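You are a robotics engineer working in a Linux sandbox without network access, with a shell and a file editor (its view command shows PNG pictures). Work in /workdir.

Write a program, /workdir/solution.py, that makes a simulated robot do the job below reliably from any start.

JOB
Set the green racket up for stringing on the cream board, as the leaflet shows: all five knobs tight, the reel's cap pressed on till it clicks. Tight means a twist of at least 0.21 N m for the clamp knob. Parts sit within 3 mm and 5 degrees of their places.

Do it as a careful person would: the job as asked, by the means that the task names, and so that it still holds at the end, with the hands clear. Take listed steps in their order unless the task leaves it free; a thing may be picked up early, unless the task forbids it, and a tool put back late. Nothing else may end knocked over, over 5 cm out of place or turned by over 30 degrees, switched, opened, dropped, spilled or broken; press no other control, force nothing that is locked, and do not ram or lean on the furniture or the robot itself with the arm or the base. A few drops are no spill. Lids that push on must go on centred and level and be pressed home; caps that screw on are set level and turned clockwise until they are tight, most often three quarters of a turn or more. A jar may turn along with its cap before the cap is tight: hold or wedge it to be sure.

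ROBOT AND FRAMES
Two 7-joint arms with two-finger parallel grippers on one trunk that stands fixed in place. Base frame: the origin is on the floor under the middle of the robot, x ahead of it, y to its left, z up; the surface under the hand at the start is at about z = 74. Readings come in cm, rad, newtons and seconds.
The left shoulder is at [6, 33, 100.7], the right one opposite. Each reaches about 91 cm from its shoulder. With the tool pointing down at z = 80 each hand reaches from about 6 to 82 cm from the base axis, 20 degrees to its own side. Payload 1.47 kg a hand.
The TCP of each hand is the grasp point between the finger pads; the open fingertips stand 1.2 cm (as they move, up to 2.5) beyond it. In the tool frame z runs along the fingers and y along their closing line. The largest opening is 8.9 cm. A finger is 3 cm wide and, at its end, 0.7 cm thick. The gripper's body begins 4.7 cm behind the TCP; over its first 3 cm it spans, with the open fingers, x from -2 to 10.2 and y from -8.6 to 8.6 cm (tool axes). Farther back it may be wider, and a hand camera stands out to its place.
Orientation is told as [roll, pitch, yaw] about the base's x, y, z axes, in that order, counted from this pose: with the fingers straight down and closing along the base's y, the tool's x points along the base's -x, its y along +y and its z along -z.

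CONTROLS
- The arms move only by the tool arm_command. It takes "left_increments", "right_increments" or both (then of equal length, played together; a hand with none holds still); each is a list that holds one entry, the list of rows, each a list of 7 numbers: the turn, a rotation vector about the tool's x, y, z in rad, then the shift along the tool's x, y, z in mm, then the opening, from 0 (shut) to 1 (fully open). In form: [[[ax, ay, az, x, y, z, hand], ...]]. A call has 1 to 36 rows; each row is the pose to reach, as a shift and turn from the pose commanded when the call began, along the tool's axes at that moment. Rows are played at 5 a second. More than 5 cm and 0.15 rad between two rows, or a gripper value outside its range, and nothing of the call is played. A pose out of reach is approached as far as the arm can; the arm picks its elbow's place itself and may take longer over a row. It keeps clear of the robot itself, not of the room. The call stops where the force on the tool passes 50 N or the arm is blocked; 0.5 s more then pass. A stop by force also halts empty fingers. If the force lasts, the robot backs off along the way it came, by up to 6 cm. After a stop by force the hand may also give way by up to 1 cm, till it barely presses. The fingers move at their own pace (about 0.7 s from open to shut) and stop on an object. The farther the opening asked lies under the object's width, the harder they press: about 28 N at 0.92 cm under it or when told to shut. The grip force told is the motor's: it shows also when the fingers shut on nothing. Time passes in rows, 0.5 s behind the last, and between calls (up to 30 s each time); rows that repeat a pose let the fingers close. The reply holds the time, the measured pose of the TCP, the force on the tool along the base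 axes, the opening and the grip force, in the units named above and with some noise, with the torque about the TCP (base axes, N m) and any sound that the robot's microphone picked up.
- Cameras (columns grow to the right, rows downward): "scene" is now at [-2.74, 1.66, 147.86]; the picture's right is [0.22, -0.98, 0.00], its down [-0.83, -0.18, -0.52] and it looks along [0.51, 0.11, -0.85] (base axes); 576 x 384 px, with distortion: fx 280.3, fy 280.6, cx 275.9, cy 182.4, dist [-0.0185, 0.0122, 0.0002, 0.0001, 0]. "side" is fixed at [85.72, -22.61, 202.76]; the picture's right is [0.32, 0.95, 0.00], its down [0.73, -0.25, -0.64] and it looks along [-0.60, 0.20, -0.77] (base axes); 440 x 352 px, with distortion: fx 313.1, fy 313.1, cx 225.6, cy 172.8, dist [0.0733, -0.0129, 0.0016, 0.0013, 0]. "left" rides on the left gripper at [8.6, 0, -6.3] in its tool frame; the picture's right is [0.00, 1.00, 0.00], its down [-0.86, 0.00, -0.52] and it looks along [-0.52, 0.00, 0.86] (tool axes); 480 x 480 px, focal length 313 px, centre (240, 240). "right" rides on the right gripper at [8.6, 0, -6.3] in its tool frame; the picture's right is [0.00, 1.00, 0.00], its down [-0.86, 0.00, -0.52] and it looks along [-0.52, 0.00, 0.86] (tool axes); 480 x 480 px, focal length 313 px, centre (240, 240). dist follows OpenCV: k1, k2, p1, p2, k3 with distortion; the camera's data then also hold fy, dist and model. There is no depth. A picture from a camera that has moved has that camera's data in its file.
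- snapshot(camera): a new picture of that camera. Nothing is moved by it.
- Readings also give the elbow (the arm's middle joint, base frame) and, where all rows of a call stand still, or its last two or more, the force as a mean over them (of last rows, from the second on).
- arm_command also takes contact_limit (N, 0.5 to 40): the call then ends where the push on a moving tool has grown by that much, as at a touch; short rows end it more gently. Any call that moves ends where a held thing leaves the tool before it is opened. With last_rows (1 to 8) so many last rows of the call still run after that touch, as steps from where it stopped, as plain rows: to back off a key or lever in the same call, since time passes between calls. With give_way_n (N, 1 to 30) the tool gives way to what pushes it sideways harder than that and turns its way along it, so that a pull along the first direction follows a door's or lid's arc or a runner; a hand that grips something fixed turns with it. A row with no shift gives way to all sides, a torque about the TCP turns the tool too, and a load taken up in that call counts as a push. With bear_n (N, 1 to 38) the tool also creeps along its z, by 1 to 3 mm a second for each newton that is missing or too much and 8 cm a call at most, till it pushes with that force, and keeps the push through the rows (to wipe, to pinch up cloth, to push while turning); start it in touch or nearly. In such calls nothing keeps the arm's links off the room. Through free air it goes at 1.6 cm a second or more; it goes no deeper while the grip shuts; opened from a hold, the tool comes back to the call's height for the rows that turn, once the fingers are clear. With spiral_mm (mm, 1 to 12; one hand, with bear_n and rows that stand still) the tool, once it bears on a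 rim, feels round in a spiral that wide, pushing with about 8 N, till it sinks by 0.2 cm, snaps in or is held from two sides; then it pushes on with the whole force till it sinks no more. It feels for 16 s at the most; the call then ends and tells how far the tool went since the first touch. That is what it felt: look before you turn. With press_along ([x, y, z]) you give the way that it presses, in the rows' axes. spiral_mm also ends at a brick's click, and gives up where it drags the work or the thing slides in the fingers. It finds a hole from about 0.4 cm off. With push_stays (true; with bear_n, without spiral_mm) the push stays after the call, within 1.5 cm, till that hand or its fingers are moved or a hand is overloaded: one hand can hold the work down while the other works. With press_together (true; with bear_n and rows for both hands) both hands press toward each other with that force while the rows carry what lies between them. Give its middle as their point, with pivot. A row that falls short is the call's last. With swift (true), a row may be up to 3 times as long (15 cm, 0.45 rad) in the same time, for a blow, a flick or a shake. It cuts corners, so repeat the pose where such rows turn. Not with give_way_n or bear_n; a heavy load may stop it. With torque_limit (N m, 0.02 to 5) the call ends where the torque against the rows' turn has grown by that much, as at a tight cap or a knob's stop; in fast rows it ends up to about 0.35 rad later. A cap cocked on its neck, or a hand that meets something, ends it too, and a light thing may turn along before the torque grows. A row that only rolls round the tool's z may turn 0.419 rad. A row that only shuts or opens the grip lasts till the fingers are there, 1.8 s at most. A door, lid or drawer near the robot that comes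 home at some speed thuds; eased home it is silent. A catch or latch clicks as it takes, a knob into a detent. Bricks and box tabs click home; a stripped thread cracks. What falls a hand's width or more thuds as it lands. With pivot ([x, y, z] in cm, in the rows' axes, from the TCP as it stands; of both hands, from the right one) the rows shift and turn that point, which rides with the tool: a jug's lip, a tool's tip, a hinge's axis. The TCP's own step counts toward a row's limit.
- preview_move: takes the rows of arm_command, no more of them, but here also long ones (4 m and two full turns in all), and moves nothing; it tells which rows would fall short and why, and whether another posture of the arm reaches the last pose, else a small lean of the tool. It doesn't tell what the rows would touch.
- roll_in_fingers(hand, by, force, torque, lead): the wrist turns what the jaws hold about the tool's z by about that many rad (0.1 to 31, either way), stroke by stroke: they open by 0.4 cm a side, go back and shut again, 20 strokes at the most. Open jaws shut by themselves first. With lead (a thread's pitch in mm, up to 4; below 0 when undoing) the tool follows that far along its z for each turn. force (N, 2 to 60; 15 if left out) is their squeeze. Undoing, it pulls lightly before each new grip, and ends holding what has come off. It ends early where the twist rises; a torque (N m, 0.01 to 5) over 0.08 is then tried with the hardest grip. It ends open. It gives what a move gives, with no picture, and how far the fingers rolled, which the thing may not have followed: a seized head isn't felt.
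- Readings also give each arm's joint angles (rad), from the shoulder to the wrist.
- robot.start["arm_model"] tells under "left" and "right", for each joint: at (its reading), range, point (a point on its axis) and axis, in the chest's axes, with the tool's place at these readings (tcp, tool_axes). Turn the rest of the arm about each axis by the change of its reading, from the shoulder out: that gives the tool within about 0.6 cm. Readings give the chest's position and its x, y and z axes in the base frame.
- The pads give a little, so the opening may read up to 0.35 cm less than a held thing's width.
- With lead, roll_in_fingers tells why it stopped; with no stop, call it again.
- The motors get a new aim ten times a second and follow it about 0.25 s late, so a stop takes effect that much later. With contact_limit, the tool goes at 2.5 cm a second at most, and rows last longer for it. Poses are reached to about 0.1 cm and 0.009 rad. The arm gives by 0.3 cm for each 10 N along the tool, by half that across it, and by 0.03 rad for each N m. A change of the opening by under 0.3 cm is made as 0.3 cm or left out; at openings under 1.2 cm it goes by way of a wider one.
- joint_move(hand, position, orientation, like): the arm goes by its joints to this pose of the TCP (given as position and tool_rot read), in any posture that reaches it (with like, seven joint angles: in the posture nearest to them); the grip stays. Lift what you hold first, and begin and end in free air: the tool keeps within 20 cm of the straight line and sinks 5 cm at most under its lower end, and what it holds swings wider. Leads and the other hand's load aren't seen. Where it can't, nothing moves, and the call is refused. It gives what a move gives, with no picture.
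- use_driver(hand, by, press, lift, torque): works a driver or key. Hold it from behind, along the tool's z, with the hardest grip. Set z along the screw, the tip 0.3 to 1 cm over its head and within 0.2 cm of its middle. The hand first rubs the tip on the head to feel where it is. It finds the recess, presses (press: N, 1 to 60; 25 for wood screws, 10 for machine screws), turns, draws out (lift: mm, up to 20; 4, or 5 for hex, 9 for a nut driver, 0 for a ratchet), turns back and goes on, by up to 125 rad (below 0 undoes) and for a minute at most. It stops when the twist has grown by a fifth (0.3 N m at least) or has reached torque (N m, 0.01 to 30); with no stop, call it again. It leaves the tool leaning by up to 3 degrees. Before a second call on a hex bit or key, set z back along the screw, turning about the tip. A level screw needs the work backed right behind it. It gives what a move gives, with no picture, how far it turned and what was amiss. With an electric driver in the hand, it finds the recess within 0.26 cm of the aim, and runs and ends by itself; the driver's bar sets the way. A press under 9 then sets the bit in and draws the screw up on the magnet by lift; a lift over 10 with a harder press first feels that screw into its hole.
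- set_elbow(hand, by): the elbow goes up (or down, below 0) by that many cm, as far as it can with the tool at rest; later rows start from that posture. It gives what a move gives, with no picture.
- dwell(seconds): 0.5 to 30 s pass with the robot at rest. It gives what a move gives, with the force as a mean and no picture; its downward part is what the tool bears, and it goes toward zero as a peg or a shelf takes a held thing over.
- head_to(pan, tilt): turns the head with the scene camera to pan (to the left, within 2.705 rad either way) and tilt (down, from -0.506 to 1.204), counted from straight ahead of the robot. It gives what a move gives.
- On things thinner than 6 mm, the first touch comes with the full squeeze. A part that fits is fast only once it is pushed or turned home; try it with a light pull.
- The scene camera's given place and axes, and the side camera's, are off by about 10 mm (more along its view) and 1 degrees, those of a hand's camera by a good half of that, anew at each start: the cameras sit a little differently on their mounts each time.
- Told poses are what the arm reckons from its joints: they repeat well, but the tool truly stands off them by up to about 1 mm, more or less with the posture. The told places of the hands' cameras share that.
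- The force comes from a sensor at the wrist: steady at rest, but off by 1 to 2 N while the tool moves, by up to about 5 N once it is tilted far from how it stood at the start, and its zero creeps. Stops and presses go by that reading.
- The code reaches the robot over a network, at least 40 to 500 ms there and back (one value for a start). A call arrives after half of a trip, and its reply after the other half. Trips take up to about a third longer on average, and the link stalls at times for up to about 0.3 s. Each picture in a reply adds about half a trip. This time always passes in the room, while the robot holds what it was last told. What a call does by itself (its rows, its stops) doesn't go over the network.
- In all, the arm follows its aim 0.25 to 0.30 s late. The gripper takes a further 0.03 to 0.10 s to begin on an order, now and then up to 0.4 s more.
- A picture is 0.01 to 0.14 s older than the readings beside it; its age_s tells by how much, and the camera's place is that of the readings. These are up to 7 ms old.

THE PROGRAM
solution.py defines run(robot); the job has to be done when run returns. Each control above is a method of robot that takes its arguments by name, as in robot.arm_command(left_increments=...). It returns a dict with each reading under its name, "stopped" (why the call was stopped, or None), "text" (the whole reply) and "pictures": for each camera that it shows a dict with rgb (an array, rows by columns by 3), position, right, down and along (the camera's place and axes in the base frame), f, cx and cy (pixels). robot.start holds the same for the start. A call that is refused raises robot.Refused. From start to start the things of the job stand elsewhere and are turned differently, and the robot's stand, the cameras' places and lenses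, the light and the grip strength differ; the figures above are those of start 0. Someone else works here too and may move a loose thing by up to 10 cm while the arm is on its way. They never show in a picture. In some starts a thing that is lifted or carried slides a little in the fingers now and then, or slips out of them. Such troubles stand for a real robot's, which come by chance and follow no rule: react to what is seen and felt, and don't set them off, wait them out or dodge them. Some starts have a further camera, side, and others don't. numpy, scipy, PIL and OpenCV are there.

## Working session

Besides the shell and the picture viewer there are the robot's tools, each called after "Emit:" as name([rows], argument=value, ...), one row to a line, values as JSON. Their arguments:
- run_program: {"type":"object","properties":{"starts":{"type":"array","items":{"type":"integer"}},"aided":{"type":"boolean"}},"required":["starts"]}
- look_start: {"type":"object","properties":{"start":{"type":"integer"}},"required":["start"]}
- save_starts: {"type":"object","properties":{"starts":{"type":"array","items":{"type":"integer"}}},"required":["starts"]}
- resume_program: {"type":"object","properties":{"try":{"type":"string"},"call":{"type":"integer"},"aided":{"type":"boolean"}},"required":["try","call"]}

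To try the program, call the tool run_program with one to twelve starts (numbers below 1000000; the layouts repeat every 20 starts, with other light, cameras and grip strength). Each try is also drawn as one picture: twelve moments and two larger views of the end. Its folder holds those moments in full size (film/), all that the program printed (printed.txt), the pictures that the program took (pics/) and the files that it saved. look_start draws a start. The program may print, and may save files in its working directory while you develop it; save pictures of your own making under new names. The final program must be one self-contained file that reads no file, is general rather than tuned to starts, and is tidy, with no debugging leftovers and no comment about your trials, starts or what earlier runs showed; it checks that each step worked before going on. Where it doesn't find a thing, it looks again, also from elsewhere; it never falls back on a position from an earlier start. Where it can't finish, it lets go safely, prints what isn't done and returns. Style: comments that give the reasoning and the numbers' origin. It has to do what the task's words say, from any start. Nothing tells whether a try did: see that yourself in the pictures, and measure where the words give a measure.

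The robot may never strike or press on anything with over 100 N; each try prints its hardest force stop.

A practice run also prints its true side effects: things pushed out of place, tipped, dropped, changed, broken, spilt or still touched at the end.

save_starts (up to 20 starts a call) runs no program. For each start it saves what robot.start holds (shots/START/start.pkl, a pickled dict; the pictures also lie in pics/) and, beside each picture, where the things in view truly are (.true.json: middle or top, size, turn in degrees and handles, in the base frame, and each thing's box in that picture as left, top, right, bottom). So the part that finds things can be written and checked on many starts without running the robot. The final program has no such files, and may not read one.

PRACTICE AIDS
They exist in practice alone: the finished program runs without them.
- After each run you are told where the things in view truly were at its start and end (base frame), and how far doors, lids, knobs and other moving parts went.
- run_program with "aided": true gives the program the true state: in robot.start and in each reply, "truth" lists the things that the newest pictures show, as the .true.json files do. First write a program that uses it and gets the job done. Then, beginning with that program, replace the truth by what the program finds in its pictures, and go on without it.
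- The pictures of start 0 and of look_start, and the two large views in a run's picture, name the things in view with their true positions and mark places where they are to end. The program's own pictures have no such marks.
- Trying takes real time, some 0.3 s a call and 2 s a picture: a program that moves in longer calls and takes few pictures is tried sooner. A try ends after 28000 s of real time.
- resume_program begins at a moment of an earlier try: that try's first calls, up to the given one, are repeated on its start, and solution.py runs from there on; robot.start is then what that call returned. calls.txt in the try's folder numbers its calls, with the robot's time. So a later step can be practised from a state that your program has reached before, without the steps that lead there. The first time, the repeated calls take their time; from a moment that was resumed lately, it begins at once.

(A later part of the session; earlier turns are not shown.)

```bash
cd /workdir; cat src/60_plan.py src/70_crew.py
```

```text
# --------------------------------------------------------------------------- choosing a grip

# For each shape: the heights on its axis of the points that may be gripped, the best first; how far
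# the fingertips go past such a point at most; and how far the tool may lean against the axis while
# the part is mounted. At the first height the stud misses the palm.
GRIPS = {POST: ((2.6, 1.4), 0.7, 0.8), SADDLE: ((3.0,), 1.0, 0.8), BAR: ((0.9,), 0.7, 0.55),
         PAD: ((0.75,), 0.55, 0.27), KNOB: ((1.4,), 0.9, 0.27), REEL: ((2.85,), 2.0, 0.55),
         RING: ((0.62,), 0.45, 0.4), CAP: ((1.0, 1.3), 0.7, 0.4)}
YAWS = np.arange(24) * -np.pi / 12          # clockwise, as the knobs are turned
SHORTEST_STROKE = 6                         # of these yaws: 1.3 rad
# From roomy to tight: the margin round the hand, the opening beyond the part's width, the cost.
FITS = (0.8, 1.8, 0.0), (0.4, 1.3, 0.5), (0.2, 0.9, 1.3), (0.0, 0.7, 3.0)
TRAVEL_HEIGHT = 11.5    # of the hand and its load over the table: a loose knob on its stud reaches 10.3
MOST_TILT = 1.15        # of the tool; beyond that the wrist comes down to the table

Plan = collections.namedtuple("Plan", "cost arm part grip width opening goal sweep")


@functools.lru_cache(maxsize=None)
def grips(shape):
    """The tool's poses in the part's frame, each with the width gripped, its lean and its cost."""
    found = []
    if shape is RACKET:
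        # The fingers have to stay between the throat and the saddle. The camera tells best how the
        # racket sits in them from the side of its head, and a hand rolled about the shaft turns
        # any sag of the head into a miss of the posts.
        for y, roll, pitch, yaw in itertools.product(span(17, 28, 1.4), span(-0.54, 0.54, 0.18),
                                                     span(-0.5, 0.5, 0.17), (-np.pi / 2, np.pi / 2)):
            pose = shift(y=y) @ turn(y=roll) @ turn(z=yaw) @ turn(y=pitch) @ POINTING_DOWN
            found.append((pose @ shift(z=0.78 - tip_reach(shape.width)), shape.width, 0.0,
                          0.12 * abs(y - shape.balance) + 0.8 * (pose[1, 0] > 0) + abs(roll)))
    else:
        heights, deepest, _ = GRIPS[shape]
        sides = [(yaw, shape.width, 0.0) for yaw in (YAWS[::12] if shape.blocks else YAWS)]
        if shape.blocks:
            sides += [(yaw, 2 * shape.highs[:, 0].max(), 0.8) for yaw in YAWS[6::12]]
        leans = np.r_[0.13, -0.13, 0.39, -0.39, -YAWS - np.pi]
        for height, (yaw, width, cost), lean, offset, share in itertools.product(
                heights, sides, leans, (0, 0.5, -0.5, 0.9, -0.9), span(0, 1, 0.25)):
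            # A part that lies across the fingers is safe only once they reach past its axis.
            depth = deepest + share * (0.08 + 0.3 * abs(np.sin(lean)) - deepest)
            pose = turn(z=yaw) @ shift(z=height) @ turn(y=lean) @ POINTING_DOWN
            found.append((pose @ shift(offset, 0, depth - tip_reach(width)), width, abs(lean),
                          cost + 0.9 * share + 0.5 * abs(offset) + 0.5 * abs(height - heights[0])))
    return tuple(map(np.array, zip(*found)))


class Room:
    """Tells where a hand can go while the bench stands as it does, but for one part."""

    def __init__(self, bench, without=None):
        self.floor, self.heights, self.known = bench.floor, bench.heights(without), {}
        discs = {margin: cv2.getStructuringElement(cv2.MORPH_ELLIPSE, (2 * round(margin / CELL) + 1,) * 2)
                 for margin, _, _ in FITS}
        self.widened = {margin: cv2.dilate(self.heights, disc) for margin, disc in discs.items()}

    def clearance(self, points, margin):
        return points[..., 2] - self.widened[margin][cells(points)]

    def is_clear(self, pose, opening, margin):
        """The fingertips may come within 0.12 of what is under them, the rest of the hand within 0.6."""
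        points = hand_points(round(opening, 1))
        needed = np.clip(0.12 + 0.08 * (tip_reach(opening) - 1 - points[:, 2]), 0.12, 0.6)
        return all((self.clearance(apply(pose, points[::every]), margin) > needed[::every]).all()
                   for every in (13, 1))

    def reaches(self, arm, pose):
        """Whether the arm reaches the pose, and the place above it from which it travels."""
        key = arm.side, np.round(pose[:3, :3], 2).tobytes(), np.round(2 * pose[:3, 3]).tobytes()
            rise = max(self.floor + TRAVEL_HEIGHT + 4 - pose[2, 3], 0) + 2
            self.known[key] = all(arm.posture(raised(pose, z), 0.9) is not None for z in (rise, 0))

    def fits(self, arm, pose, openings, margin):
        key = arm.side, (np.round(pose, 2) + 0.0).tobytes(), openings, margin
            self.known[key] = (np.linalg.norm(apply(pose, (0, 0, -24.7)) - arm.shoulder) < 72
                               and all(self.is_clear(pose, opening, margin) for opening in openings)
                               and self.reaches(arm, pose))

    def in_sight(self, point, eye):
        return (self.clearance(point + np.outer(span(0.15, 0.6, 0.02), eye - point), 0.2) > 0).all()


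def longest_run(flags):
    """The start and the length of the longest stretch of true flags, which are joined in a ring."""
    def length(start):
        return next((k for k in range(len(flags)) if not flags[(start + k) % len(flags)]), len(flags))

    start = max(range(len(flags)), key=length)
    return start, length(start)


def stroke(length):
    """The angle through so many of the yaws, short of a full turn."""
    return (min(length, 22) - 1) * np.pi / 12


def plan_move(arm, part, room, targets, mounting, luck, leads_on=lambda goal: True):
    """The best grip with which the arm can both take the part and set it down at one of the
    targets, or None. A target is a list of poses that are equally good. `luck` adds to the cost of
    the grips, so that one that has failed is not chosen for ever. `leads_on` may turn down a goal."""
    shape = part.shape
    poses, widths, leans, costs = grips(shape)
    tilts = np.arccos(np.clip([-(pose @ poses)[:, 2, 2] for pose in (part.pose, targets[0][0])], -1, 1)).max(0)
    usable = (tilts < MOST_TILT) & (np.linalg.norm((part.pose @ poses @ (0, 0, -24.7, 1))[:, :3] - arm.shoulder, axis=1) < 72)
    if mounting:    # spares the search where the seat is out of reach however the tool is turned
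        usable &= np.hypot(*(targets[0][0][:3, 3] - arm.shoulder)[:2]) < 72 + 23 * np.sin(tilts) + 35 * (shape is RACKET)
    if mounting and shape is not RACKET:
        usable &= leans < GRIPS[shape][2]
    costs = costs + 2 * tilts + 2 * leans * mounting + luck(len(costs))
    screwing = mounting and shape is KNOB
    for cost, i, margin, play in sorted((costs[i] + extra, i, margin, play)
                                        for i in np.flatnonzero(usable) for margin, play, extra in FITS):
        openings = min(widths[i] + play, FULL_OPENING), widths[i]
        pick = part.pose @ poses[i]
        if not room.fits(arm, pick, openings, margin):
            continue
        if margin == FITS[0][0] and shape is not RACKET and not room.in_sight(
                part.centre, apply(raised(pick, 3), arm.mount[:3, 3])):
            continue
        for goals in targets:
            start, length = longest_run([room.fits(arm, goal @ poses[i], openings, margin) for goal in goals])
            # A knob is turned as it is put on: it begins at the start of a stroke.
            if length < (SHORTEST_STROKE if screwing else 1):
                continue
            for k in [0] if screwing else sorted(range(length), key=lambda k: abs(k - length // 2)):
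                goal = goals[(start + k) % len(goals)]
                if leads_on(goal):
                    return Plan(cost, arm, part, poses[i], widths[i], openings[0], goal, stroke(length))
    return None


def plan_strokes(arm, knob, room, luck):
    """The best grip for turning a knob that is on its stud, at the start of the longest stroke."""
    poses, widths, leans, costs = grips(KNOB)
    # The knob is round: one yaw of each grip will do, and the poses it is turned through give the others.
    usable = np.flatnonzero((leans < GRIPS[KNOB][2]) & (poses[:, 1, 1] > 0.999))
    costs, goals, plans = costs + 4 * leans + luck(len(costs)), turned_about(knob.pose, KNOB), []
    for i, (margin, play, extra) in itertools.product(usable[np.argsort(costs[usable])], FITS):
        if plans and costs[i] > plans[0].cost + 1.0:
            break
        openings = widths[i] + play, widths[i]
        start, length = longest_run([room.fits(arm, goal @ poses[i], openings, margin) for goal in goals])
        if length >= SHORTEST_STROKE:
            plans.append(Plan(costs[i] + extra, arm, Part(KNOB, goals[start]), poses[i], widths[i], openings[0],
                              goals[start], stroke(length)))
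    return min(plans, key=lambda plan: plan.cost - 0.5 * plan.sweep, default=None)


def turned_about(pose, shape):
    """The poses that look the same as this one: any yaw of a round part, both ways round of a block."""
    return [pose] if shape is RACKET else [pose @ turn(z=yaw) for yaw in (YAWS[::12] if shape.blocks else YAWS)]


def at_rest(pose, shape):
    """The pose that a part takes when it is let go on level ground. All rock back from a lean of 0.6."""
    if tilt(pose) > 0.5:
        return pose
    return shift(*pose[:2, 3], apply(pose, shape.skin)[:, 2].min()) @ turn(z=heading(pose[:3, 0]))


def plan_relay(arms, part, room, bench, seat, luck):
    """A move to a free spot, for a part that cannot go straight to its seat because it lies
    askew, is hemmed in, or is in reach of the wrong arm only. The move is made in `room`, and is
    one after which the part can go on, with things standing as on `bench`: to its seat if it then
    stands upright, else to a spot where it does."""
    shape, spots, later, known = part.shape, bench.free_spots(part), Room(bench, part), {}
    taker = min(arms, key=lambda arm: np.linalg.norm(seat[:3, 3] - arm.shoulder))

    def targets(arm, attitude):
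        def awkwardness(spot):
            """Both arms work best 35 to 58 from their shoulders."""
            point, free = spot
            reaches = [np.hypot(*(point - each.shoulder)[:2]) for each in (arm, taker)]
            return sum(max(abs(reach - 46.5) - 11.5, 0) for reach in reaches) - 2 * min(free, 7)

        body = attitude @ shift(*-shape.middle)
        body = raised(body, -apply(body, shape.skin)[:, 2].min())
        chosen = []
        for point, _ in sorted(spots, key=awkwardness):
            if len(chosen) < 5 and all(np.linalg.norm(point - other) > 7 for other in chosen):
                chosen.append(point)
        return [[shift(*point) @ turn(z=yaw) @ body for yaw in YAWS] for point in chosen]

    def leads_on(goal):
        there = Part(shape, at_rest(goal, shape))
        key = np.round(there.pose[:3, 2:] if shape.drums else there.pose, 2).tobytes()
        if key not in known:
            if tilt(there.pose) < 0.01:
                known[key] = any(plan_move(arm, there, later, [turned_about(seat, shape)], True, luck) for arm in arms)
            else:
                known[key] = any(plan_move(arm, there, later, targets(arm, attitude), False, luck)
                                 for attitude, _ in standing[::-1] for arm in arms)
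        return known[key]

    # Attitudes, each with its cost. The fingers are too wide to turn a small part through a right angle
    # between two touches of the table: it is let go while it still leans, and rocks upright.
    leans = (0, 0.26, 0.45) if shape.drums and tilt(part.pose) > 0.3 else (0,)
    standing = [(turn(y=-lean), 4 * lean) for lean in leans]
    # What cannot be stood up at once, such as a part that lies upside down, is first laid on its side.
    sides = [turn(y=-np.pi / 2)] + [turn(y=np.pi / 2), turn(x=np.pi / 2), turn(x=-np.pi / 2)] * bool(shape.blocks)
    best = None
    for (attitude, extra), arm in itertools.product(
            standing + [(side, 4.0) for side in sides],
            sorted(arms, key=lambda arm: np.linalg.norm(part.centre - arm.shoulder))):
        if spots and (best is None or best.cost > extra + 2.5):
            plan = plan_move(arm, part, room, targets(arm, attitude), False, luck, leads_on)
            if plan and (best is None or plan.cost + extra < best.cost - 0.5):
                best = plan._replace(cost=plan.cost + extra)
    return best


# ---------------------------------------------------------------------- moving and looking

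def viewpoint(target, distance, azimuth, slant):
    """The tool's pose from which its camera looks at the target, `slant` off the vertical. The
    target then lies 0.14 under the picture's middle, clear of the fingers."""
    tool = turn(z=azimuth + np.pi) @ turn(y=0.40 - slant) @ POINTING_DOWN
    eye = target + distance * apply(turn(z=azimuth) @ turn(y=slant), UP)
    return placed(tool, eye - tool[:3, :3] @ CAMERA_MOUNT[:3, 3])


# Sets of views, each as (azimuth from the line shoulder to target, slant).
CALIBRATION_VIEWS = (-2.6, 0.65), (-1.6, 0.0), (-0.5, 0.6), (0.5, 0.0), (1.6, 0.65), (2.6, 0.1)
SURVEY_VIEWS = (-2.4, 0.5), (-0.9, 0.5), (0.0, 0.05), (0.9, 0.5), (2.4, 0.5)
CLOSE_VIEWS = (-2.1, 0.5), (0.0, 0.4), (2.1, 0.5)


class Crew:
    """Both arms, of which one works while the other waits out of the way."""

    def __init__(self, robot):
        self.link = Link(robot)
        self.arms = [Arm(self.link, "left"), Arm(self.link, "right")]
        self.parked = set()
        self.load = None        # the part in the working hand, with its pose in the tool's frame
        # Until the board is seen, only its height is of use: it is put in the middle of the reach.
        self.bench = Bench(shift(50, 0, TABLE_ABOUT + BOARD_THICKNESS), [arm.shoulder for arm in self.arms])

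    def nearest_first(self, point):
        return sorted(self.arms, key=lambda arm: np.linalg.norm(point - arm.shoulder))

    def outline(self, arm):
        """Points of the hand and its load, in the tool's frame."""
        opening = round(arm.opening, 1)
        load = [self.load.skin[::9]] if self.load and arm not in self.parked else []
        return np.vstack([hand_corners(opening), hand_points(opening)[::7]] + load)

    def aloft(self, arm, pose, extra=0.0):
        """The pose, raised as far as is needed to pass over everything on the table."""
        lowest = apply(pose, self.outline(arm))[:, 2].min()
        return raised(pose, max(self.bench.floor + TRAVEL_HEIGHT + extra - lowest, 0))

    def call_up(self, arm):
        for other in self.arms:
            if other is not arm:
                self.park(other)
        self.parked.discard(arm)

    def park(self, arm):
        if arm not in self.parked:
            self.cross(arm, shift(28, np.sign(arm.shoulder[1]) * 58, 105) @ turn(z=np.pi) @ POINTING_DOWN)
            self.parked.add(arm)

    def travel(self, arm, goal):
        self.call_up(arm)
        self.cross(arm, goal)

    def cross(self, arm, goal):
        """Rises, swings across by the joints, and comes straight down to the goal."""
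        arm.glide(self.aloft(arm, arm.pose))
        above = self.aloft(arm, goal)
        end = arm.posture(above)
        if end is None:
            raise Trouble(f"a place is out of the {arm.side} arm's reach")
        for joints in self.detour(arm, arm.joints, end):
            arm.swing(arm.forward(joints)[0], joints)
        arm.swing(above, end)
        arm.glide(goal)

    def detour(self, arm, start, end):
        """The postures by way of which a swing neither dips nor passes too near the leaflet: none
        if that can be, else ones with the arm lifted and drawn in."""
        room, points = Room(self.bench), self.outline(arm)

        def is_clear(first, second):
            passed = np.array([apply(arm.forward(first + share * (second - first))[0], points)
                               for share in span(0.05, 1, 0.05)])
            return room.clearance(passed, 0.2).min() > 0.5 and passed[..., 2].min() > room.floor + TRAVEL_HEIGHT - 2.5

        if is_clear(start, end):
            return []
        for bend, shares, lift in itertools.product((0, 0.3, 0.6, 1.0), ([0.5], [0.2, 0.8], [0, 1]), (0.08, 0.2, 0.4)):
            # Shoulder, elbow and wrist together leave the tool's tilt as it is.
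            aside = np.array([0, -lift - bend / 2, 0, bend, 0, lift - bend / 2, 0])
            stops = [np.clip(start + share * (end - start) + aside, *(arm.limits + (0.1, -0.1)).T) for share in shares]
            if all(is_clear(*leg) for leg in itertools.pairwise([start, *stops, end])):
                return stops
        raise Trouble(f"no clear way was found for the {arm.side} arm")

    def look_around(self, arm, target, distance, angles):
        """Takes pictures of the target from those of these sides that the arm can get to."""
        room, outward, poses = Room(self.bench), heading(target - arm.shoulder), []
        for azimuth, slant in angles:
            options = (viewpoint(target, distance, outward + azimuth + aside, slant * share)
                       for aside in (0, 0.3, -0.3, 0.7, -0.7) for share in (1, 0.6, 0.3))
            pose = next((pose for pose in options if room.fits(arm, pose, (FULL_OPENING,), 0.8)), None)
            if pose is not None:
                poses.append(pose)
        # In this order the wrist winds through its range once.
        poses.sort(key=lambda pose: arm.posture(pose)[6], reverse=bool(arm.joints[6] > 0))
        views = []
        for pose in poses:
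            try:
                self.call_up(arm)
                if arm.opening < FULL_OPENING and not self.load:
                    arm.glide(self.aloft(arm, arm.pose))
                    arm.set_fingers(FULL_OPENING)
                self.cross(arm, pose)
                views.append(arm.picture())
            except Trouble as trouble:
                print("A view was left out:", trouble)
        return views

    def find_board(self):
        """Looks for the board from high up, first straight ahead and then to the sides."""
        arm, height = self.arms[0], self.bench.board[2, 3]
        for x, y in (52, 8), (40, 22), (60, -6), (38, -8), (64, 24):
            for view in self.look_around(arm, np.array([x, y, height]), 46, [(0.0, -0.1)]):
                board, _, share = fit_board([view], spot_board(view, height), arm.mount, False)
                if share > 0.6:         # 0.7 and more on the board, 0.47 at most elsewhere
                    self.bench.board = board
                    return
        raise Trouble("the board was not found")

    def calibrate(self, arm):
        """Finds the board in this arm's own reckoning, and with it the seat of the arm's camera."""
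        views = self.look_around(arm, self.bench.board[:3, 3], 29, CALIBRATION_VIEWS)
        if len(views) < 4:
            raise Trouble(f"the {arm.side} arm has too few views of the board")
        board, mount, share = fit_board(views, self.bench.board, arm.mount, True)
        if share < 0.6:
            raise Trouble("the board is not where it was first seen")
        self.bench.board = arm.board = board
        arm.mount = mount
        return views

    def follow_board(self, arm):
        """Checks whether the board has been moved, and if so moves all that is known of it along."""
        views = self.look_around(arm, arm.board[:3, 3], 34, CLOSE_VIEWS)
        if len(views) > 1:
            guesses = [arm.board] + [spot_board(view, arm.board[2, 3]) for view in views[:2]]
            board, _, share = max((fit_board(views, guess, arm.mount, False) for guess in guesses),
                                  key=lambda fit: fit[2])
            if share > 0.4:             # what is mounted hides some of the print
                change = board @ inverse(arm.board)
                for holder in self.arms + [self.bench]:
                    holder.board = change @ holder.board

    def survey(self, middle, radius, angles=SURVEY_VIEWS):
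        """Looks over a part of the table, and notes what lies there."""
        middle = np.r_[middle[:2], self.bench.floor + 1.0]
        for arm in self.nearest_first(middle):
            views = self.look_around(arm, middle, 12 + radius, angles)
            if len(views) > 1:
                self.bench.map_ground(views)
                self.bench.take_stock(views, middle, radius)
                return views
        return []
```

```bash
cd /workdir; cat src/80_handling.py
```

```text
# ------------------------------------------------------------------------- handling the parts

KNOB_FREE_TURN = 28.0   # once its thread has caught, a knob turns by 34 or more till it is tight
KNOB_TWIST = 0.31       # N m: half as much again as is asked, and less than the weakest grip passes on


class Hands(Crew):
    """Takes parts up, puts them down, and works on them."""

    def __init__(self, robot):
        super().__init__(robot)
        self.held_width = 0.0   # the opening that the load left when it was gripped

    def load_pose(self, arm):
        return arm.pose @ self.load.pose

    def is_holding(self, arm):
        return self.load is not None and arm.width > self.held_width - 0.45

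    def approach(self, plan):
        """Brings the open fingers to just above the part."""
        arm, part = plan.arm, plan.part
        self.call_up(arm)
        arm.glide(self.aloft(arm, arm.pose))
        arm.set_fingers(plan.opening)
        pick = part.pose @ plan.grip
        tips = apply(pick, hand_corners(round(plan.opening, 1)))[:, 2].min()
        top = part.pose[2, 3] + 0.4 if part.shape is RACKET else part.skin[:, 2].max()
        # A loose part that has been moved under the hand reaches up to 5.4: below that, go by feel.
        self.travel(arm, raised(pick, max(top + 1.5, self.bench.floor + 6.2) - tips))
        if top + 1.8 < self.bench.floor + 6.2 and arm.feel(raised(pick, top + 1.5 - tips), 0.5):
            raise Trouble(f"something was in the way above a {part.shape.name}")

    @staticmethod
    def reach_round(plan):
        """Lowers the open fingers on both sides of the part."""
        arm, pick = plan.arm, plan.part.pose @ plan.grip
        if arm.feel(pick) and arm.pose[2, 3] > pick[2, 3] + 0.15:
            raise Trouble(f"something was in the way beside a {plan.part.shape.name}")
        if gap(arm.pose, pick)[0] > 0.06:
            arm.line(pick)

    def take(self, plan):
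        """Grips the part and lifts it."""
        arm, part = plan.arm, plan.part
        self.approach(plan)
        self.confirm(arm, part)
        self.reach_round(plan)
        arm.set_fingers(0.0)
        if not -0.5 < arm.width - plan.width < 0.3:     # the pads and the rubber parts give a little
            raise Trouble(f"the grip on a {part.shape.name} was {arm.width:.1f} wide")
        # The fingers centre the part and square it to themselves; across them it stays as it lay.
        off = inverse(arm.pose) @ part.pose @ plan.grip
        kept = shift(off[0, 3], 0, off[2, 3]) @ turn(y=rotation_vector(off)[1])
        self.load, self.held_width = Part(part.shape, kept @ inverse(plan.grip)), arm.width
        self.bench.forget(part)
        arm.glide(raised(arm.pose, 1.5), 0.75)
        arm.glide(self.aloft(arm, arm.pose), 2.5)

    @staticmethod
    def confirm(arm, part):
        """A last look from close by, since anything loose may have been moved in the meantime."""
        views = [arm.picture()]
        if part.shape is RACKET:    # little more than the shaft is in sight, which says least about its length
            fit = refine(RACKET, part.pose, views, firmness=(0.3, 20, 1e3, 1e4, 1e4, 300),
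                         frame=part.pose @ shift(y=RACKET.balance))
        else:
            fit = refine(part.shape, part.pose, views, firmness=SLIDING)
        if fit.support < 0.45 or gap(fit.pose, part.pose)[0] > 0.6:
            raise Trouble(f"a {part.shape.name} was not where it had been seen")
        part.pose = fit.pose

    def check_load(self, arm):
        """Looks whether the part is still in the fingers, and how far it has slid in them.
        Gives the picture."""
        view, shape = arm.picture(), self.load.shape
        if not self.is_holding(arm):
            raise Trouble(f"a {shape.name} slipped out of the fingers")
        expected, pads = view.tool @ self.load.pose, view.tool @ shift(z=tip_reach(arm.width) - 0.7)
        # Between the fingers a part can slide and pitch; the racket's round shaft can also roll.
        firmness = 15, 1e3, 15, 60 if shape is RACKET else 1e4, 40, 1e4
        fit = max((refine(shape, pads @ turn(y=pitch) @ inverse(pads) @ expected, [view], FROM_AFAR, firmness, pads)
                   for pitch in (0, 0.1, -0.1, 0.2, -0.2)), key=lambda fit: fit.support)
        # One picture tells depth to about 0.1 only, so a smaller change is not believed.
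        moved = np.linalg.norm(fit.skin[::20] - apply(expected, shape.skin[::20]), axis=1).max()
        if moved > 0.15 and fit.support > support_at(shape, expected, [view]) + 0.08:
            self.load.pose = inverse(view.tool) @ fit.pose
        return view

    def bring(self, arm, goal, height):
        """Carries the load to a place `height` above its goal, and checks it there. Gives the picture."""
        before = self.load.pose
        self.travel(arm, raised(goal, height) @ inverse(before))
        view = self.check_load(arm)
        if gap(before, self.load.pose)[1] > 0.3:
            raise Trouble(f"a {self.load.shape.name} has turned in the fingers")
        return view

    def let_go(self, arm, opening, rise):
        arm.set_fingers(opening)
        self.load = None
        arm.glide(raised(arm.pose, rise), 1.5)

    def set_down(self, arm, goal, opening):
        """Puts the load down on level ground."""
        shape = self.load.shape
        self.bring(arm, goal, 3.0)
        if not arm.feel(raised(goal, -0.6) @ inverse(self.load.pose), 0.3, 4.0):
            raise Trouble(f"a {shape.name} met no ground where it was to be put down")
        if not self.is_holding(arm):
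            raise Trouble(f"a {shape.name} slipped out of the fingers")
        left = placed(goal, (*self.load_pose(arm)[:2, 3], goal[2, 3]))
        self.bench.loose.append(Part(shape, at_rest(left, shape)))
        self.let_go(arm, opening, 4.0)

    def slide_on(self, arm, seat, tip, slack):
        """Lowers the load over its stud, whose tip is `tip` above the seat, till it is within
        `slack` of the seat. The seat is a pose in the board's frame."""
        def tool(height):
            return arm.board @ raised(seat, height) @ inverse(self.load.pose)

        def height():
            return (self.load_pose(arm) - arm.board @ seat)[2, 3]

        view = self.bring(arm, arm.board @ seat, tip + 1.8)
        # Beside its stud, a part that goes right down to the board would feel just as if it were seated.
        doubtful = seat[2, 3] == 0 and refine(STUD, arm.board @ seat, [view], (0.25, 0.18, 0.12), SLIDING).support < 0.45
        for attempt in range(3):
            if attempt == (0 if doubtful else 2):
                self.follow_board(arm)
                self.bring(arm, arm.board @ seat, tip + 1.8)
            arm.settle(tool(tip + 0.45))
            if arm.feel(tool(-0.5), 0.25) and self.is_holding(arm):
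                # A bore that is only 0.3 to 0.6 mm wider than the stud often catches on the tip's chamfer.
                if height() > slack:
                    arm.bear(8.0, 3, spiral_mm=4.0)
                if abs(height()) < slack:
                    return
            arm.line(raised(arm.pose, tip + 1.8 - height()), 1.0)
            self.check_load(arm)
        raise Trouble(f"a {self.load.shape.name} did not go over its stud")

    def start_thread(self, arm, sweep):
        """Turns the knob that rests on its stud till a light pull no longer lifts it."""
        start = arm.pose
        for _ in range(3):
            arm.spin(-min(sweep, 2.6), 0.13, self.load_pose(arm)[:3, 3], bear_n=4.0)
            down = arm.pose
            if arm.feel(raised(down, 0.7), 0.1, 4.0) and arm.pose[2, 3] < down[2, 3] + 0.25:
                return
            arm.settle(raised(start, 0.7))
            arm.feel(raised(start, -0.4), 0.2, 4.0)
            arm.bear(8.0, 3, spiral_mm=3.0)
        raise Trouble("a knob did not catch its thread")

    def screw_down(self, plan, free_turn):
        """Screws the knob down in strokes; `free_turn` is how far it is sure to turn freely.
        The thread takes it down by 0.7 in all, so the fingers can take it at one height throughout."""
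        arm, start, axis = plan.arm, plan.part.pose @ plan.grip, plan.part.pose[:3, 3]
        upright = tilt(start @ POINTING_DOWN) < 0.04 and np.hypot(*(start[:3, 3] - axis)[:2]) < 0.15
        self.approach(plan)
        self.reach_round(plan)

        def way_back():
            return (heading(start[:3, 1]) - heading(arm.pose[:3, 1]) + 0.3) % (2 * np.pi) - 0.3

        def turn_back():
            arm.set_fingers(plan.opening)
            if abs(way_back()) > 0.05:
                arm.spin(way_back(), 0.4 if upright else 0.13, axis)
            arm.settle(start, 0.05)

        turned = 0.0
        for _ in range(60):
            arm.set_fingers(0.0)
            if abs(arm.width - KNOB.width) > 0.5:
                raise Trouble("a knob was not felt on its stud")
            # A fast stroke stops too late to be trusted near the end of the thread.
            free = free_turn - turned
            fast = upright and free > 1.5
            met = arm.spin(-min(plan.sweep, free if fast else 3.4), 0.4 if fast else 0.13 if free > 1.5 else 0.1,
                           axis, torque_limit=0.15)
            turned += way_back()
            turn_back()
            if met and self.nip_up(arm, axis):
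                self.let_go(arm, plan.opening, 4.0)
                return
            if met:
                turn_back()
            if turned > 50:
                break
        raise Trouble("a knob did not get tight")

    @staticmethod
    def twist(arm, axis):
        """The torque on the hand about the vertical through `axis`, at rest."""
        arm.rest()
        return (arm.reading("torque") + np.cross((arm.pose[:3, 3] - axis) / 100, arm.reading("ft_force")))[2]

    def nip_up(self, arm, axis):
        """Grips the knob and turns it on in small steps, weighing the twist after each. A stop by
        torque cannot be used for this: the hand backs off after it, and takes the knob along."""
        idle, most = self.twist(arm, axis), 0.0
        arm.set_fingers(0.0)
        for step in range(24):
            arm.spin(-0.035, 0.1, axis)
            twist = self.twist(arm, axis) - idle
            most = max(most, twist)
            if twist > KNOB_TWIST or (most > 0.26 and twist < most - 0.06):     # or the fingers ride over the lobes
                return True
            if step > 10 and most < 0.08:
                break
        return False

    def press_home(self, arm, touch):
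        """Presses on the cap's dome with the shut fingertips till it clicks; `touch` is the tool's
        pose on it. Held by its sides, the cap would slide in the fingers first."""
        self.call_up(arm)
        arm.glide(self.aloft(arm, arm.pose))
        arm.set_fingers(0.0)
        self.travel(arm, raised(touch, 2.0))
        arm.settle(raised(touch, 1.5))
        if not arm.feel(raised(touch, -0.6), 0.2, 5.0):
            raise Trouble("the cap was not felt under the fingertips")
        for force in 10, 16, 22, 30, 38:
            if not self.link.has_clicked:
                arm.bear(force, 8)
        for _ in range(4):      # 38 N is the most that can be asked for; the arm gives 0.03 for each N
            if not self.link.has_clicked:
                arm.play([raised(arm.pose, -0.08)] * 3)
        arm.line(raised(arm.pose, 3.0), 1.0)
        if not self.link.has_clicked:
            raise Trouble("the cap did not click")
```

```bash
cd /workdir; cat src/90_job.py
```

```text
# --------------------------------------------------------------------------------- the job

CLAMP = (0.0, CLAMP_STUD[1])    # the middle between the two studs of the saddle and the bar
# The leaflet's steps: each part with its studs, and the height of its underside over the board.
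STEPS = [(POST, HEAD_STUDS, 0.0), (SADDLE, [CLAMP], 0.0), (RACKET, [(0.0, 0.0)], 4.0), (BAR, [CLAMP], 4.4),
         (PAD, HEAD_STUDS, 4.6), (KNOB, HEAD_STUDS + [CLAMP_STUD], 5.6),
         (REEL, [SPINDLE], 0.0), (RING, [SPINDLE], 3.0), (CAP, [SPINDLE], 3.9)]
# Where to look, in the board's frame: past both its ends first, where the parts are laid out.
LOOKOUTS = (6, 50), (-1, -34), (16, 30), (0, 10), (14, -20), (2, 68), (0, -52)


class Job(Hands):
    def __init__(self, robot):
        super().__init__(robot)
        self.random = np.random.default_rng(0)
        self.to_do = [(shape, shift(*stud, height)) for shape, studs, height in STEPS for stud in studs]
        self.plan = None        # of the move that is being made

    def persist(self, step, tries, recover):
        """Repeats a step till it works. The step is told how often it has failed."""
        for failures in range(tries):
            self.plan = None
            try:
                return step(failures)
            except Trouble as trouble:
                if failures == tries - 1:
                    raise
                print(f"Trying again, since {trouble}.")
            with contextlib.suppress(Trouble):      # whatever is amiss then comes up in the next try
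                recover()
        return None

    def luck(self, failures):
        return lambda count: np.clip(failures, 0, 3) * 0.5 * self.random.random(count)

    def cheapest(self, plans):
        """A change of arms takes time, and so do short strokes on a knob."""
        return min(filter(None, plans), default=None, key=lambda plan: (
            plan.cost + 0.7 * (plan.arm in self.parked) - 0.25 * plan.sweep * (plan.part.shape is KNOB)))

    def get_bearings(self):
        """Finds the board, calibrates each camera on it, and looks at that arm's end of the table."""
        self.find_board()
        for arm, lookout in zip(self.arms, LOOKOUTS):
            views = self.persist(lambda _, arm=arm: self.calibrate(arm), 3, self.find_board)
            views += self.survey(apply(self.bench.board, (*lookout, 0)), 24)
        self.note_racket(views, self.bench.floor + 3.15)
        if self.bench.racket is None:
            self.seek_racket()
        self.bench.rest = self.bench.racket.pose

    def note_racket(self, views, height):
        racket = find_racket(views, height) if len(views) > 1 else None
        self.bench.racket = racket if racket and racket.support > 0.5 else None

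    def seek_racket(self, head=None):
        """Looks at the racket's head where it should be, then behind the board and on it."""
        places = apply(self.bench.board, [(20, -28, 1.05), (0, 0, 4.0), (20, -10, 1.05), (10, -15, 4.0)])
        for place in ([] if head is None else [head]) + list(places):
            for arm in self.nearest_first(place):
                self.note_racket(self.look_around(arm, place, 33, SURVEY_VIEWS), place[2])
                if self.bench.racket:
                    return
        raise Trouble("the racket was not found")

    def seek(self, shape, count):
        """Looks over one stretch of the table after the other till so many parts of a shape are known."""
        for lookout in LOOKOUTS:
            if len(self.bench.lying(shape)) < count:
                self.survey(apply(self.bench.board, (*lookout, 0)), 22)
        if len(self.bench.lying(shape)) < count:
            raise Trouble(f"a {shape.name} was not found")

    def inspect(self, part):
        """Closer pictures of a part that lies askew tell its lean more exactly."""
        if tilt(part.pose) < 0.01 or part.is_inspected:
            return
        part.is_inspected = True
        views = self.look_around(self.nearest_first(part.centre)[0], part.centre, 21, CLOSE_VIEWS)
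        if len(views) > 1:
            fit = polish(refine(part.shape, part.pose, views), views)
            if is_believable(fit, views):
                part.pose = fit.pose
                self.bench.lay_flat(part, views)

    def direct_plan(self, part, bench, seat, luck):
        # A knob has to meet its thread squarely, and only the table sets it quite level.
        if part.shape is KNOB and tilt(part.pose) > 0.01:
            return None
        room, targets = Room(bench, part), [turned_about(bench.board @ seat, part.shape)]
        return self.cheapest(plan_move(arm, part, room, targets, True, luck) for arm in self.arms)

    def relay_plan(self, part, bench, luck):
        seat = next(seat for shape, seat in self.to_do if shape is part.shape)
        return plan_relay(self.arms, part, Room(self.bench, part), bench, bench.board @ seat, luck)

    def choose(self, shape, seat, luck):
        """The plan that takes a part to the seat or, failing that, one that brings a part nearer to
        it or a neighbour out of its way. Tells whether it is the first kind."""
        shoulder = self.nearest_first(apply(self.bench.board, seat[:3, 3]))[0].shoulder
        parts = sorted(self.bench.lying(shape),
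                       key=lambda part: (round(tilt(part.pose), 1), np.linalg.norm(part.centre - shoulder)))
        self.inspect(parts[0])
        neighbours = [other for other in self.bench.loose
                      if other.shape is not shape and np.linalg.norm(other.centre - parts[0].centre) < 7]
        plans = itertools.chain(((self.direct_plan(part, self.bench, seat, luck), True) for part in parts),
                                ((self.relay_plan(part, self.bench, luck), False) for part in parts + neighbours))
        for plan, is_direct in plans:
            if plan:
                return plan, is_direct
        self.survey(parts[0].centre, 14)
        raise Trouble(f"no way was found to take a {shape.name}")

    def make_way(self, racket_seat, failures):
        """Moves aside the parts that would be hard to get at under the racket's handle."""
        later = copy.copy(self.bench)
        later.racket = Part(RACKET, self.bench.board @ racket_seat)
        for part in list(self.bench.loose):
            x, y, _ = apply(inverse(later.racket.pose), part.centre)
            if np.hypot(x, max(y - RACKET.length, 0)) > 9 or y < 0:
                continue
            later.loose = self.bench.loose
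            seat = next(seat for shape, seat in self.to_do if shape is part.shape)
            plan = self.direct_plan(part, later, seat, self.luck(0))
            if plan is None or plan.opening - plan.width < FITS[1][1] - 0.01:
                self.inspect(part)
                self.plan = self.relay_plan(part, later, self.luck(failures))
                if self.plan:
                    self.take(self.plan)
                    self.set_down(self.plan.arm, self.plan.goal, self.plan.opening)

    def mount(self, shape, seat, failures):
        """Puts a part on its stud, by way of a free spot if need be. Gives the mounted part."""
        for _ in range(4):
            self.seek(shape, 1)
            # After a mishap a part may be found on the stud already. A knob may be anywhere on its thread.
            for part in self.bench.lying(shape):
                off = (inverse(self.bench.board) @ part.pose - seat)[:3, 3]
                if np.hypot(*off[:2]) < 0.3 and abs(off[2]) < (0.9 if shape is KNOB else 0.35) and tilt(part.pose) < 0.1:
                    self.bench.forget(part)
                    return Part(shape, seat)
            self.plan, is_direct = self.choose(shape, seat, self.luck(failures))
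            self.take(self.plan)
            if is_direct:
                return self.fit_on(self.plan, seat)
            self.set_down(self.plan.arm, self.plan.goal, self.plan.opening)
        raise Trouble(f"a {shape.name} could not be brought to its stud")

    def fit_on(self, plan, seat):
        """Takes the load from above the table to its seat, and leaves it there."""
        arm, shape = plan.arm, plan.part.shape
        seat = placed(inverse(self.bench.board) @ plan.goal, seat[:3, 3])
        tip = STUD_TOPS.get(tuple(seat[:2, 3]), STUD.height) - seat[2, 3]
        if shape is KNOB:       # its thread meets the stud's 0.25 under the tip
            self.slide_on(arm, raised(seat, tip - 0.25), 0.25, 0.17)
            self.start_thread(arm, plan.sweep)
        else:
            self.slide_on(arm, seat, tip, 0.45 if shape is CAP else 0.3)
        left = self.load_pose(arm)
        self.let_go(arm, plan.opening, max(tip, shape.height) + 1.5)
        if refine(shape, left, [arm.picture()], (0.25, 0.18, 0.12), (3, 3, 3, 1e4, 1e4, 100)).support < 0.35:
            raise Trouble(f"a {shape.name} was not seen on its stud")
        # Where the hand has left it tells the stud's place more exactly than the board's print does.
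        return Part(shape, placed(seat, (*apply(inverse(arm.board), left[:3, 3])[:2], seat[2, 3])))

    def tighten(self, knob, failures):
        room, plans = Room(self.bench, knob), []
        for arm in self.arms:
            midway = raised(arm.board @ knob.pose, 0.2)
            plans.append(plan_strokes(arm, Part(KNOB, midway), room, self.luck(failures)))
        self.plan = self.cheapest(plans)
        if self.plan is None:
            raise Trouble("there is no room to turn a knob")
        self.screw_down(self.plan, 0.0 if failures else KNOB_FREE_TURN)

    def press_cap(self, cap):
        room = Room(self.bench, cap)
        for lean, arm in itertools.product((0, 0.1, -0.1, 0.2, -0.2), sorted(self.arms, key=self.parked.__contains__)):
            top = apply(arm.board @ cap.pose, (0, 0, CAP.height))
            for yaw in heading(top - arm.shoulder) + np.array(sorted(wrap(YAWS), key=abs)) + np.pi:
                touch = shift(*top) @ turn(z=yaw) @ turn(y=lean) @ POINTING_DOWN @ shift(z=-tip_reach(0.0))
                if room.fits(arm, touch, (0.0,), 0.4):
                    return self.press_home(arm, touch)
        raise Trouble("there is no room to press the cap")

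    def withdraw(self):
        """Frees the working hand: what it holds is put down, and it rises clear of the table."""
        for arm in set(self.arms) - self.parked:
            if self.is_holding(arm):
                with contextlib.suppress(Trouble):
                    self.put_aside(arm, self.plan)
            if self.is_holding(arm):    # there is no free spot: down it goes where it is
                arm.feel(raised(arm.pose, self.bench.floor - apply(arm.pose, self.outline(arm))[:, 2].min()), 0.4, 4.0)
            self.load = None
            if self.plan and arm is self.plan.arm:
                arm.set_fingers(max(self.plan.opening, min(arm.width + 0.3, FULL_OPENING)))
            arm.line(self.aloft(arm, arm.pose), 1.5)

    def put_aside(self, arm, plan):
        """Puts the load down on the nearest free spot, the way up that it is."""
        if self.load.shape is RACKET:
            raise Trouble("the racket is too long for any free spot")
        arm.glide(self.aloft(arm, arm.pose), 1.5, contact_limit=8.0)
        part, room = Part(self.load.shape, self.load_pose(arm)), Room(self.bench)
        spots = sorted(self.bench.free_spots(part),
                       key=lambda spot: np.linalg.norm(spot[0] - part.centre) - 3 * min(spot[1], 6))
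        lift = part.centre[2] - part.skin[:, 2].min()
        for (point, _), yaw in itertools.product(spots[:30], sorted(wrap(YAWS), key=abs)):
            goal = shift(*(point + lift * UP)) @ turn(z=yaw) @ shift(*-part.centre) @ part.pose
            if room.fits(arm, goal @ inverse(self.load.pose), (plan.opening, plan.width), 0.4):
                return self.set_down(arm, goal, plan.opening)
        raise Trouble("there is no free spot")

    def recover(self):
        """Frees the hand after a mishap, and looks where the part is now."""
        if self.plan is None:
            return
        arm, part = self.plan.arm, self.plan.part
        was_taken, where = part not in self.bench.loose, arm.pose[:3, 3]
        known = len(self.bench.lying(part.shape)) + was_taken
        self.withdraw()
        self.bench.forget(part)
        if len(self.bench.lying(part.shape)) < known:
            self.survey(where if was_taken else part.centre, 16)
            self.seek(part.shape, known)

    def mount_racket(self, seat, failures):
        """Lays the racket between the posts' necks. They leave it 0.12 each way, so it may come to
        lie on one of them; it is then taken up again."""
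        if self.bench.racket is None:
            self.seek_racket()
        racket, targets = self.bench.racket, [[self.bench.board @ seat]]
        room = Room(self.bench, racket)
        self.plan = self.cheapest(plan_move(arm, racket, room, targets, True, self.luck(failures - 1)) for arm in self.arms)
        if self.plan is None:
            self.bench.racket = None
            raise Trouble("no way was found to take the racket")
        self.take(self.plan)
        self.lay_racket(self.plan.arm, self.plan.arm.board @ seat, self.plan.opening)
        self.plan = None
        misfit = np.abs(self.racket_misfit(seat)).max()
        if misfit > 0.3:
            raise Trouble(f"the racket lies {10 * misfit:.0f} mm off its seat")
        self.bench.racket = Part(RACKET, self.bench.board @ seat)

    def lay_racket(self, arm, seat, opening):
        """Carries the racket over in a straight line, so that it does not swing round."""
        def tool(height):
            return raised(seat, height) @ inverse(self.load.pose)

        arm.glide(self.aloft(arm, tool(0)), 2.5)
        self.check_load(arm)
        arm.glide(tool(3.6), 1.5)       # the frame is then just above the studs
        self.check_load(arm)
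        arm.settle(tool(3.6), 0.06, 0.003)
        if not arm.feel(tool(1.4), 0.3, 4.0):
            arm.settle(tool(1.4), 0.03, 0.0015)
            arm.feel(tool(-0.25), 0.15, 5.0)
        self.bench.racket = Part(RACKET, self.load_pose(arm))
        self.let_go(arm, opening, 4.0)

    def racket_misfit(self, seat):
        """How far the racket is from its seat at the posts and the saddle, in the board's frame."""
        head = apply(self.bench.board @ seat, (0, 5, 0))
        for arm in self.nearest_first(head):
            views = self.look_around(arm, head, 32, CLOSE_VIEWS)
            if len(views) > 1:
                racket = max((refine(RACKET, pose, views, FROM_AFAR) for pose in (self.bench.racket.pose, arm.board @ seat)),
                             key=lambda fit: fit.support)
                self.bench.racket = racket if racket.support > 0.5 else None
                break
        if self.bench.racket is None:
            self.seek_racket(head)
        marks = np.array([(*stud, 0) for stud in HEAD_STUDS + [CLAMP]])
        return apply(inverse(arm.board @ seat) @ self.bench.racket.pose, marks) - marks

    def recover_racket(self):
        """Lets the racket down where it is, if it is still held, and looks for it anew."""
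        if self.plan is None:
            return
        head = (self.load_pose(self.plan.arm) if self.load else self.plan.part.pose)[:3, 3]
        self.withdraw()
        self.bench.racket = None
        self.seek_racket(np.r_[head[:2], min(head[2], self.bench.floor + 6.1)])

    def work(self):
        self.get_bearings()
        while self.to_do:
            shape, seat = self.to_do[0]
            self.link.has_clicked = False
            if shape is RACKET:
                self.persist(functools.partial(self.make_way, seat), 5, self.recover)
                self.persist(functools.partial(self.mount_racket, seat), 8, self.recover_racket)
            else:
                part = self.persist(functools.partial(self.mount, shape, seat), 8, self.recover)
                self.bench.mounted.append(part)
                if shape is KNOB:
                    self.persist(functools.partial(self.tighten, part), 4, self.withdraw)
                if shape is CAP:
                    self.persist(lambda _, cap=part: self.press_cap(cap), 3, self.withdraw)
            del self.to_do[0]

    def clear_hands(self):
        for step in [self.withdraw] + [functools.partial(self.park, arm) for arm in self.arms]:
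            try:
                step()
            except Trouble as trouble:
                print(f"While clearing the hands, {trouble}.")


def run(robot):
    job = Job(robot)
    try:
        job.work()
        job.plan = None
        print("The racket is set up for stringing.")
    except Trouble as trouble:
        left = collections.Counter(shape.name for shape, _ in job.to_do)
        print(f"Stopped, since {trouble}. Not done:", ", ".join(f"{count} x {name}" for name, count in left.items()))
    job.clear_hands()
```

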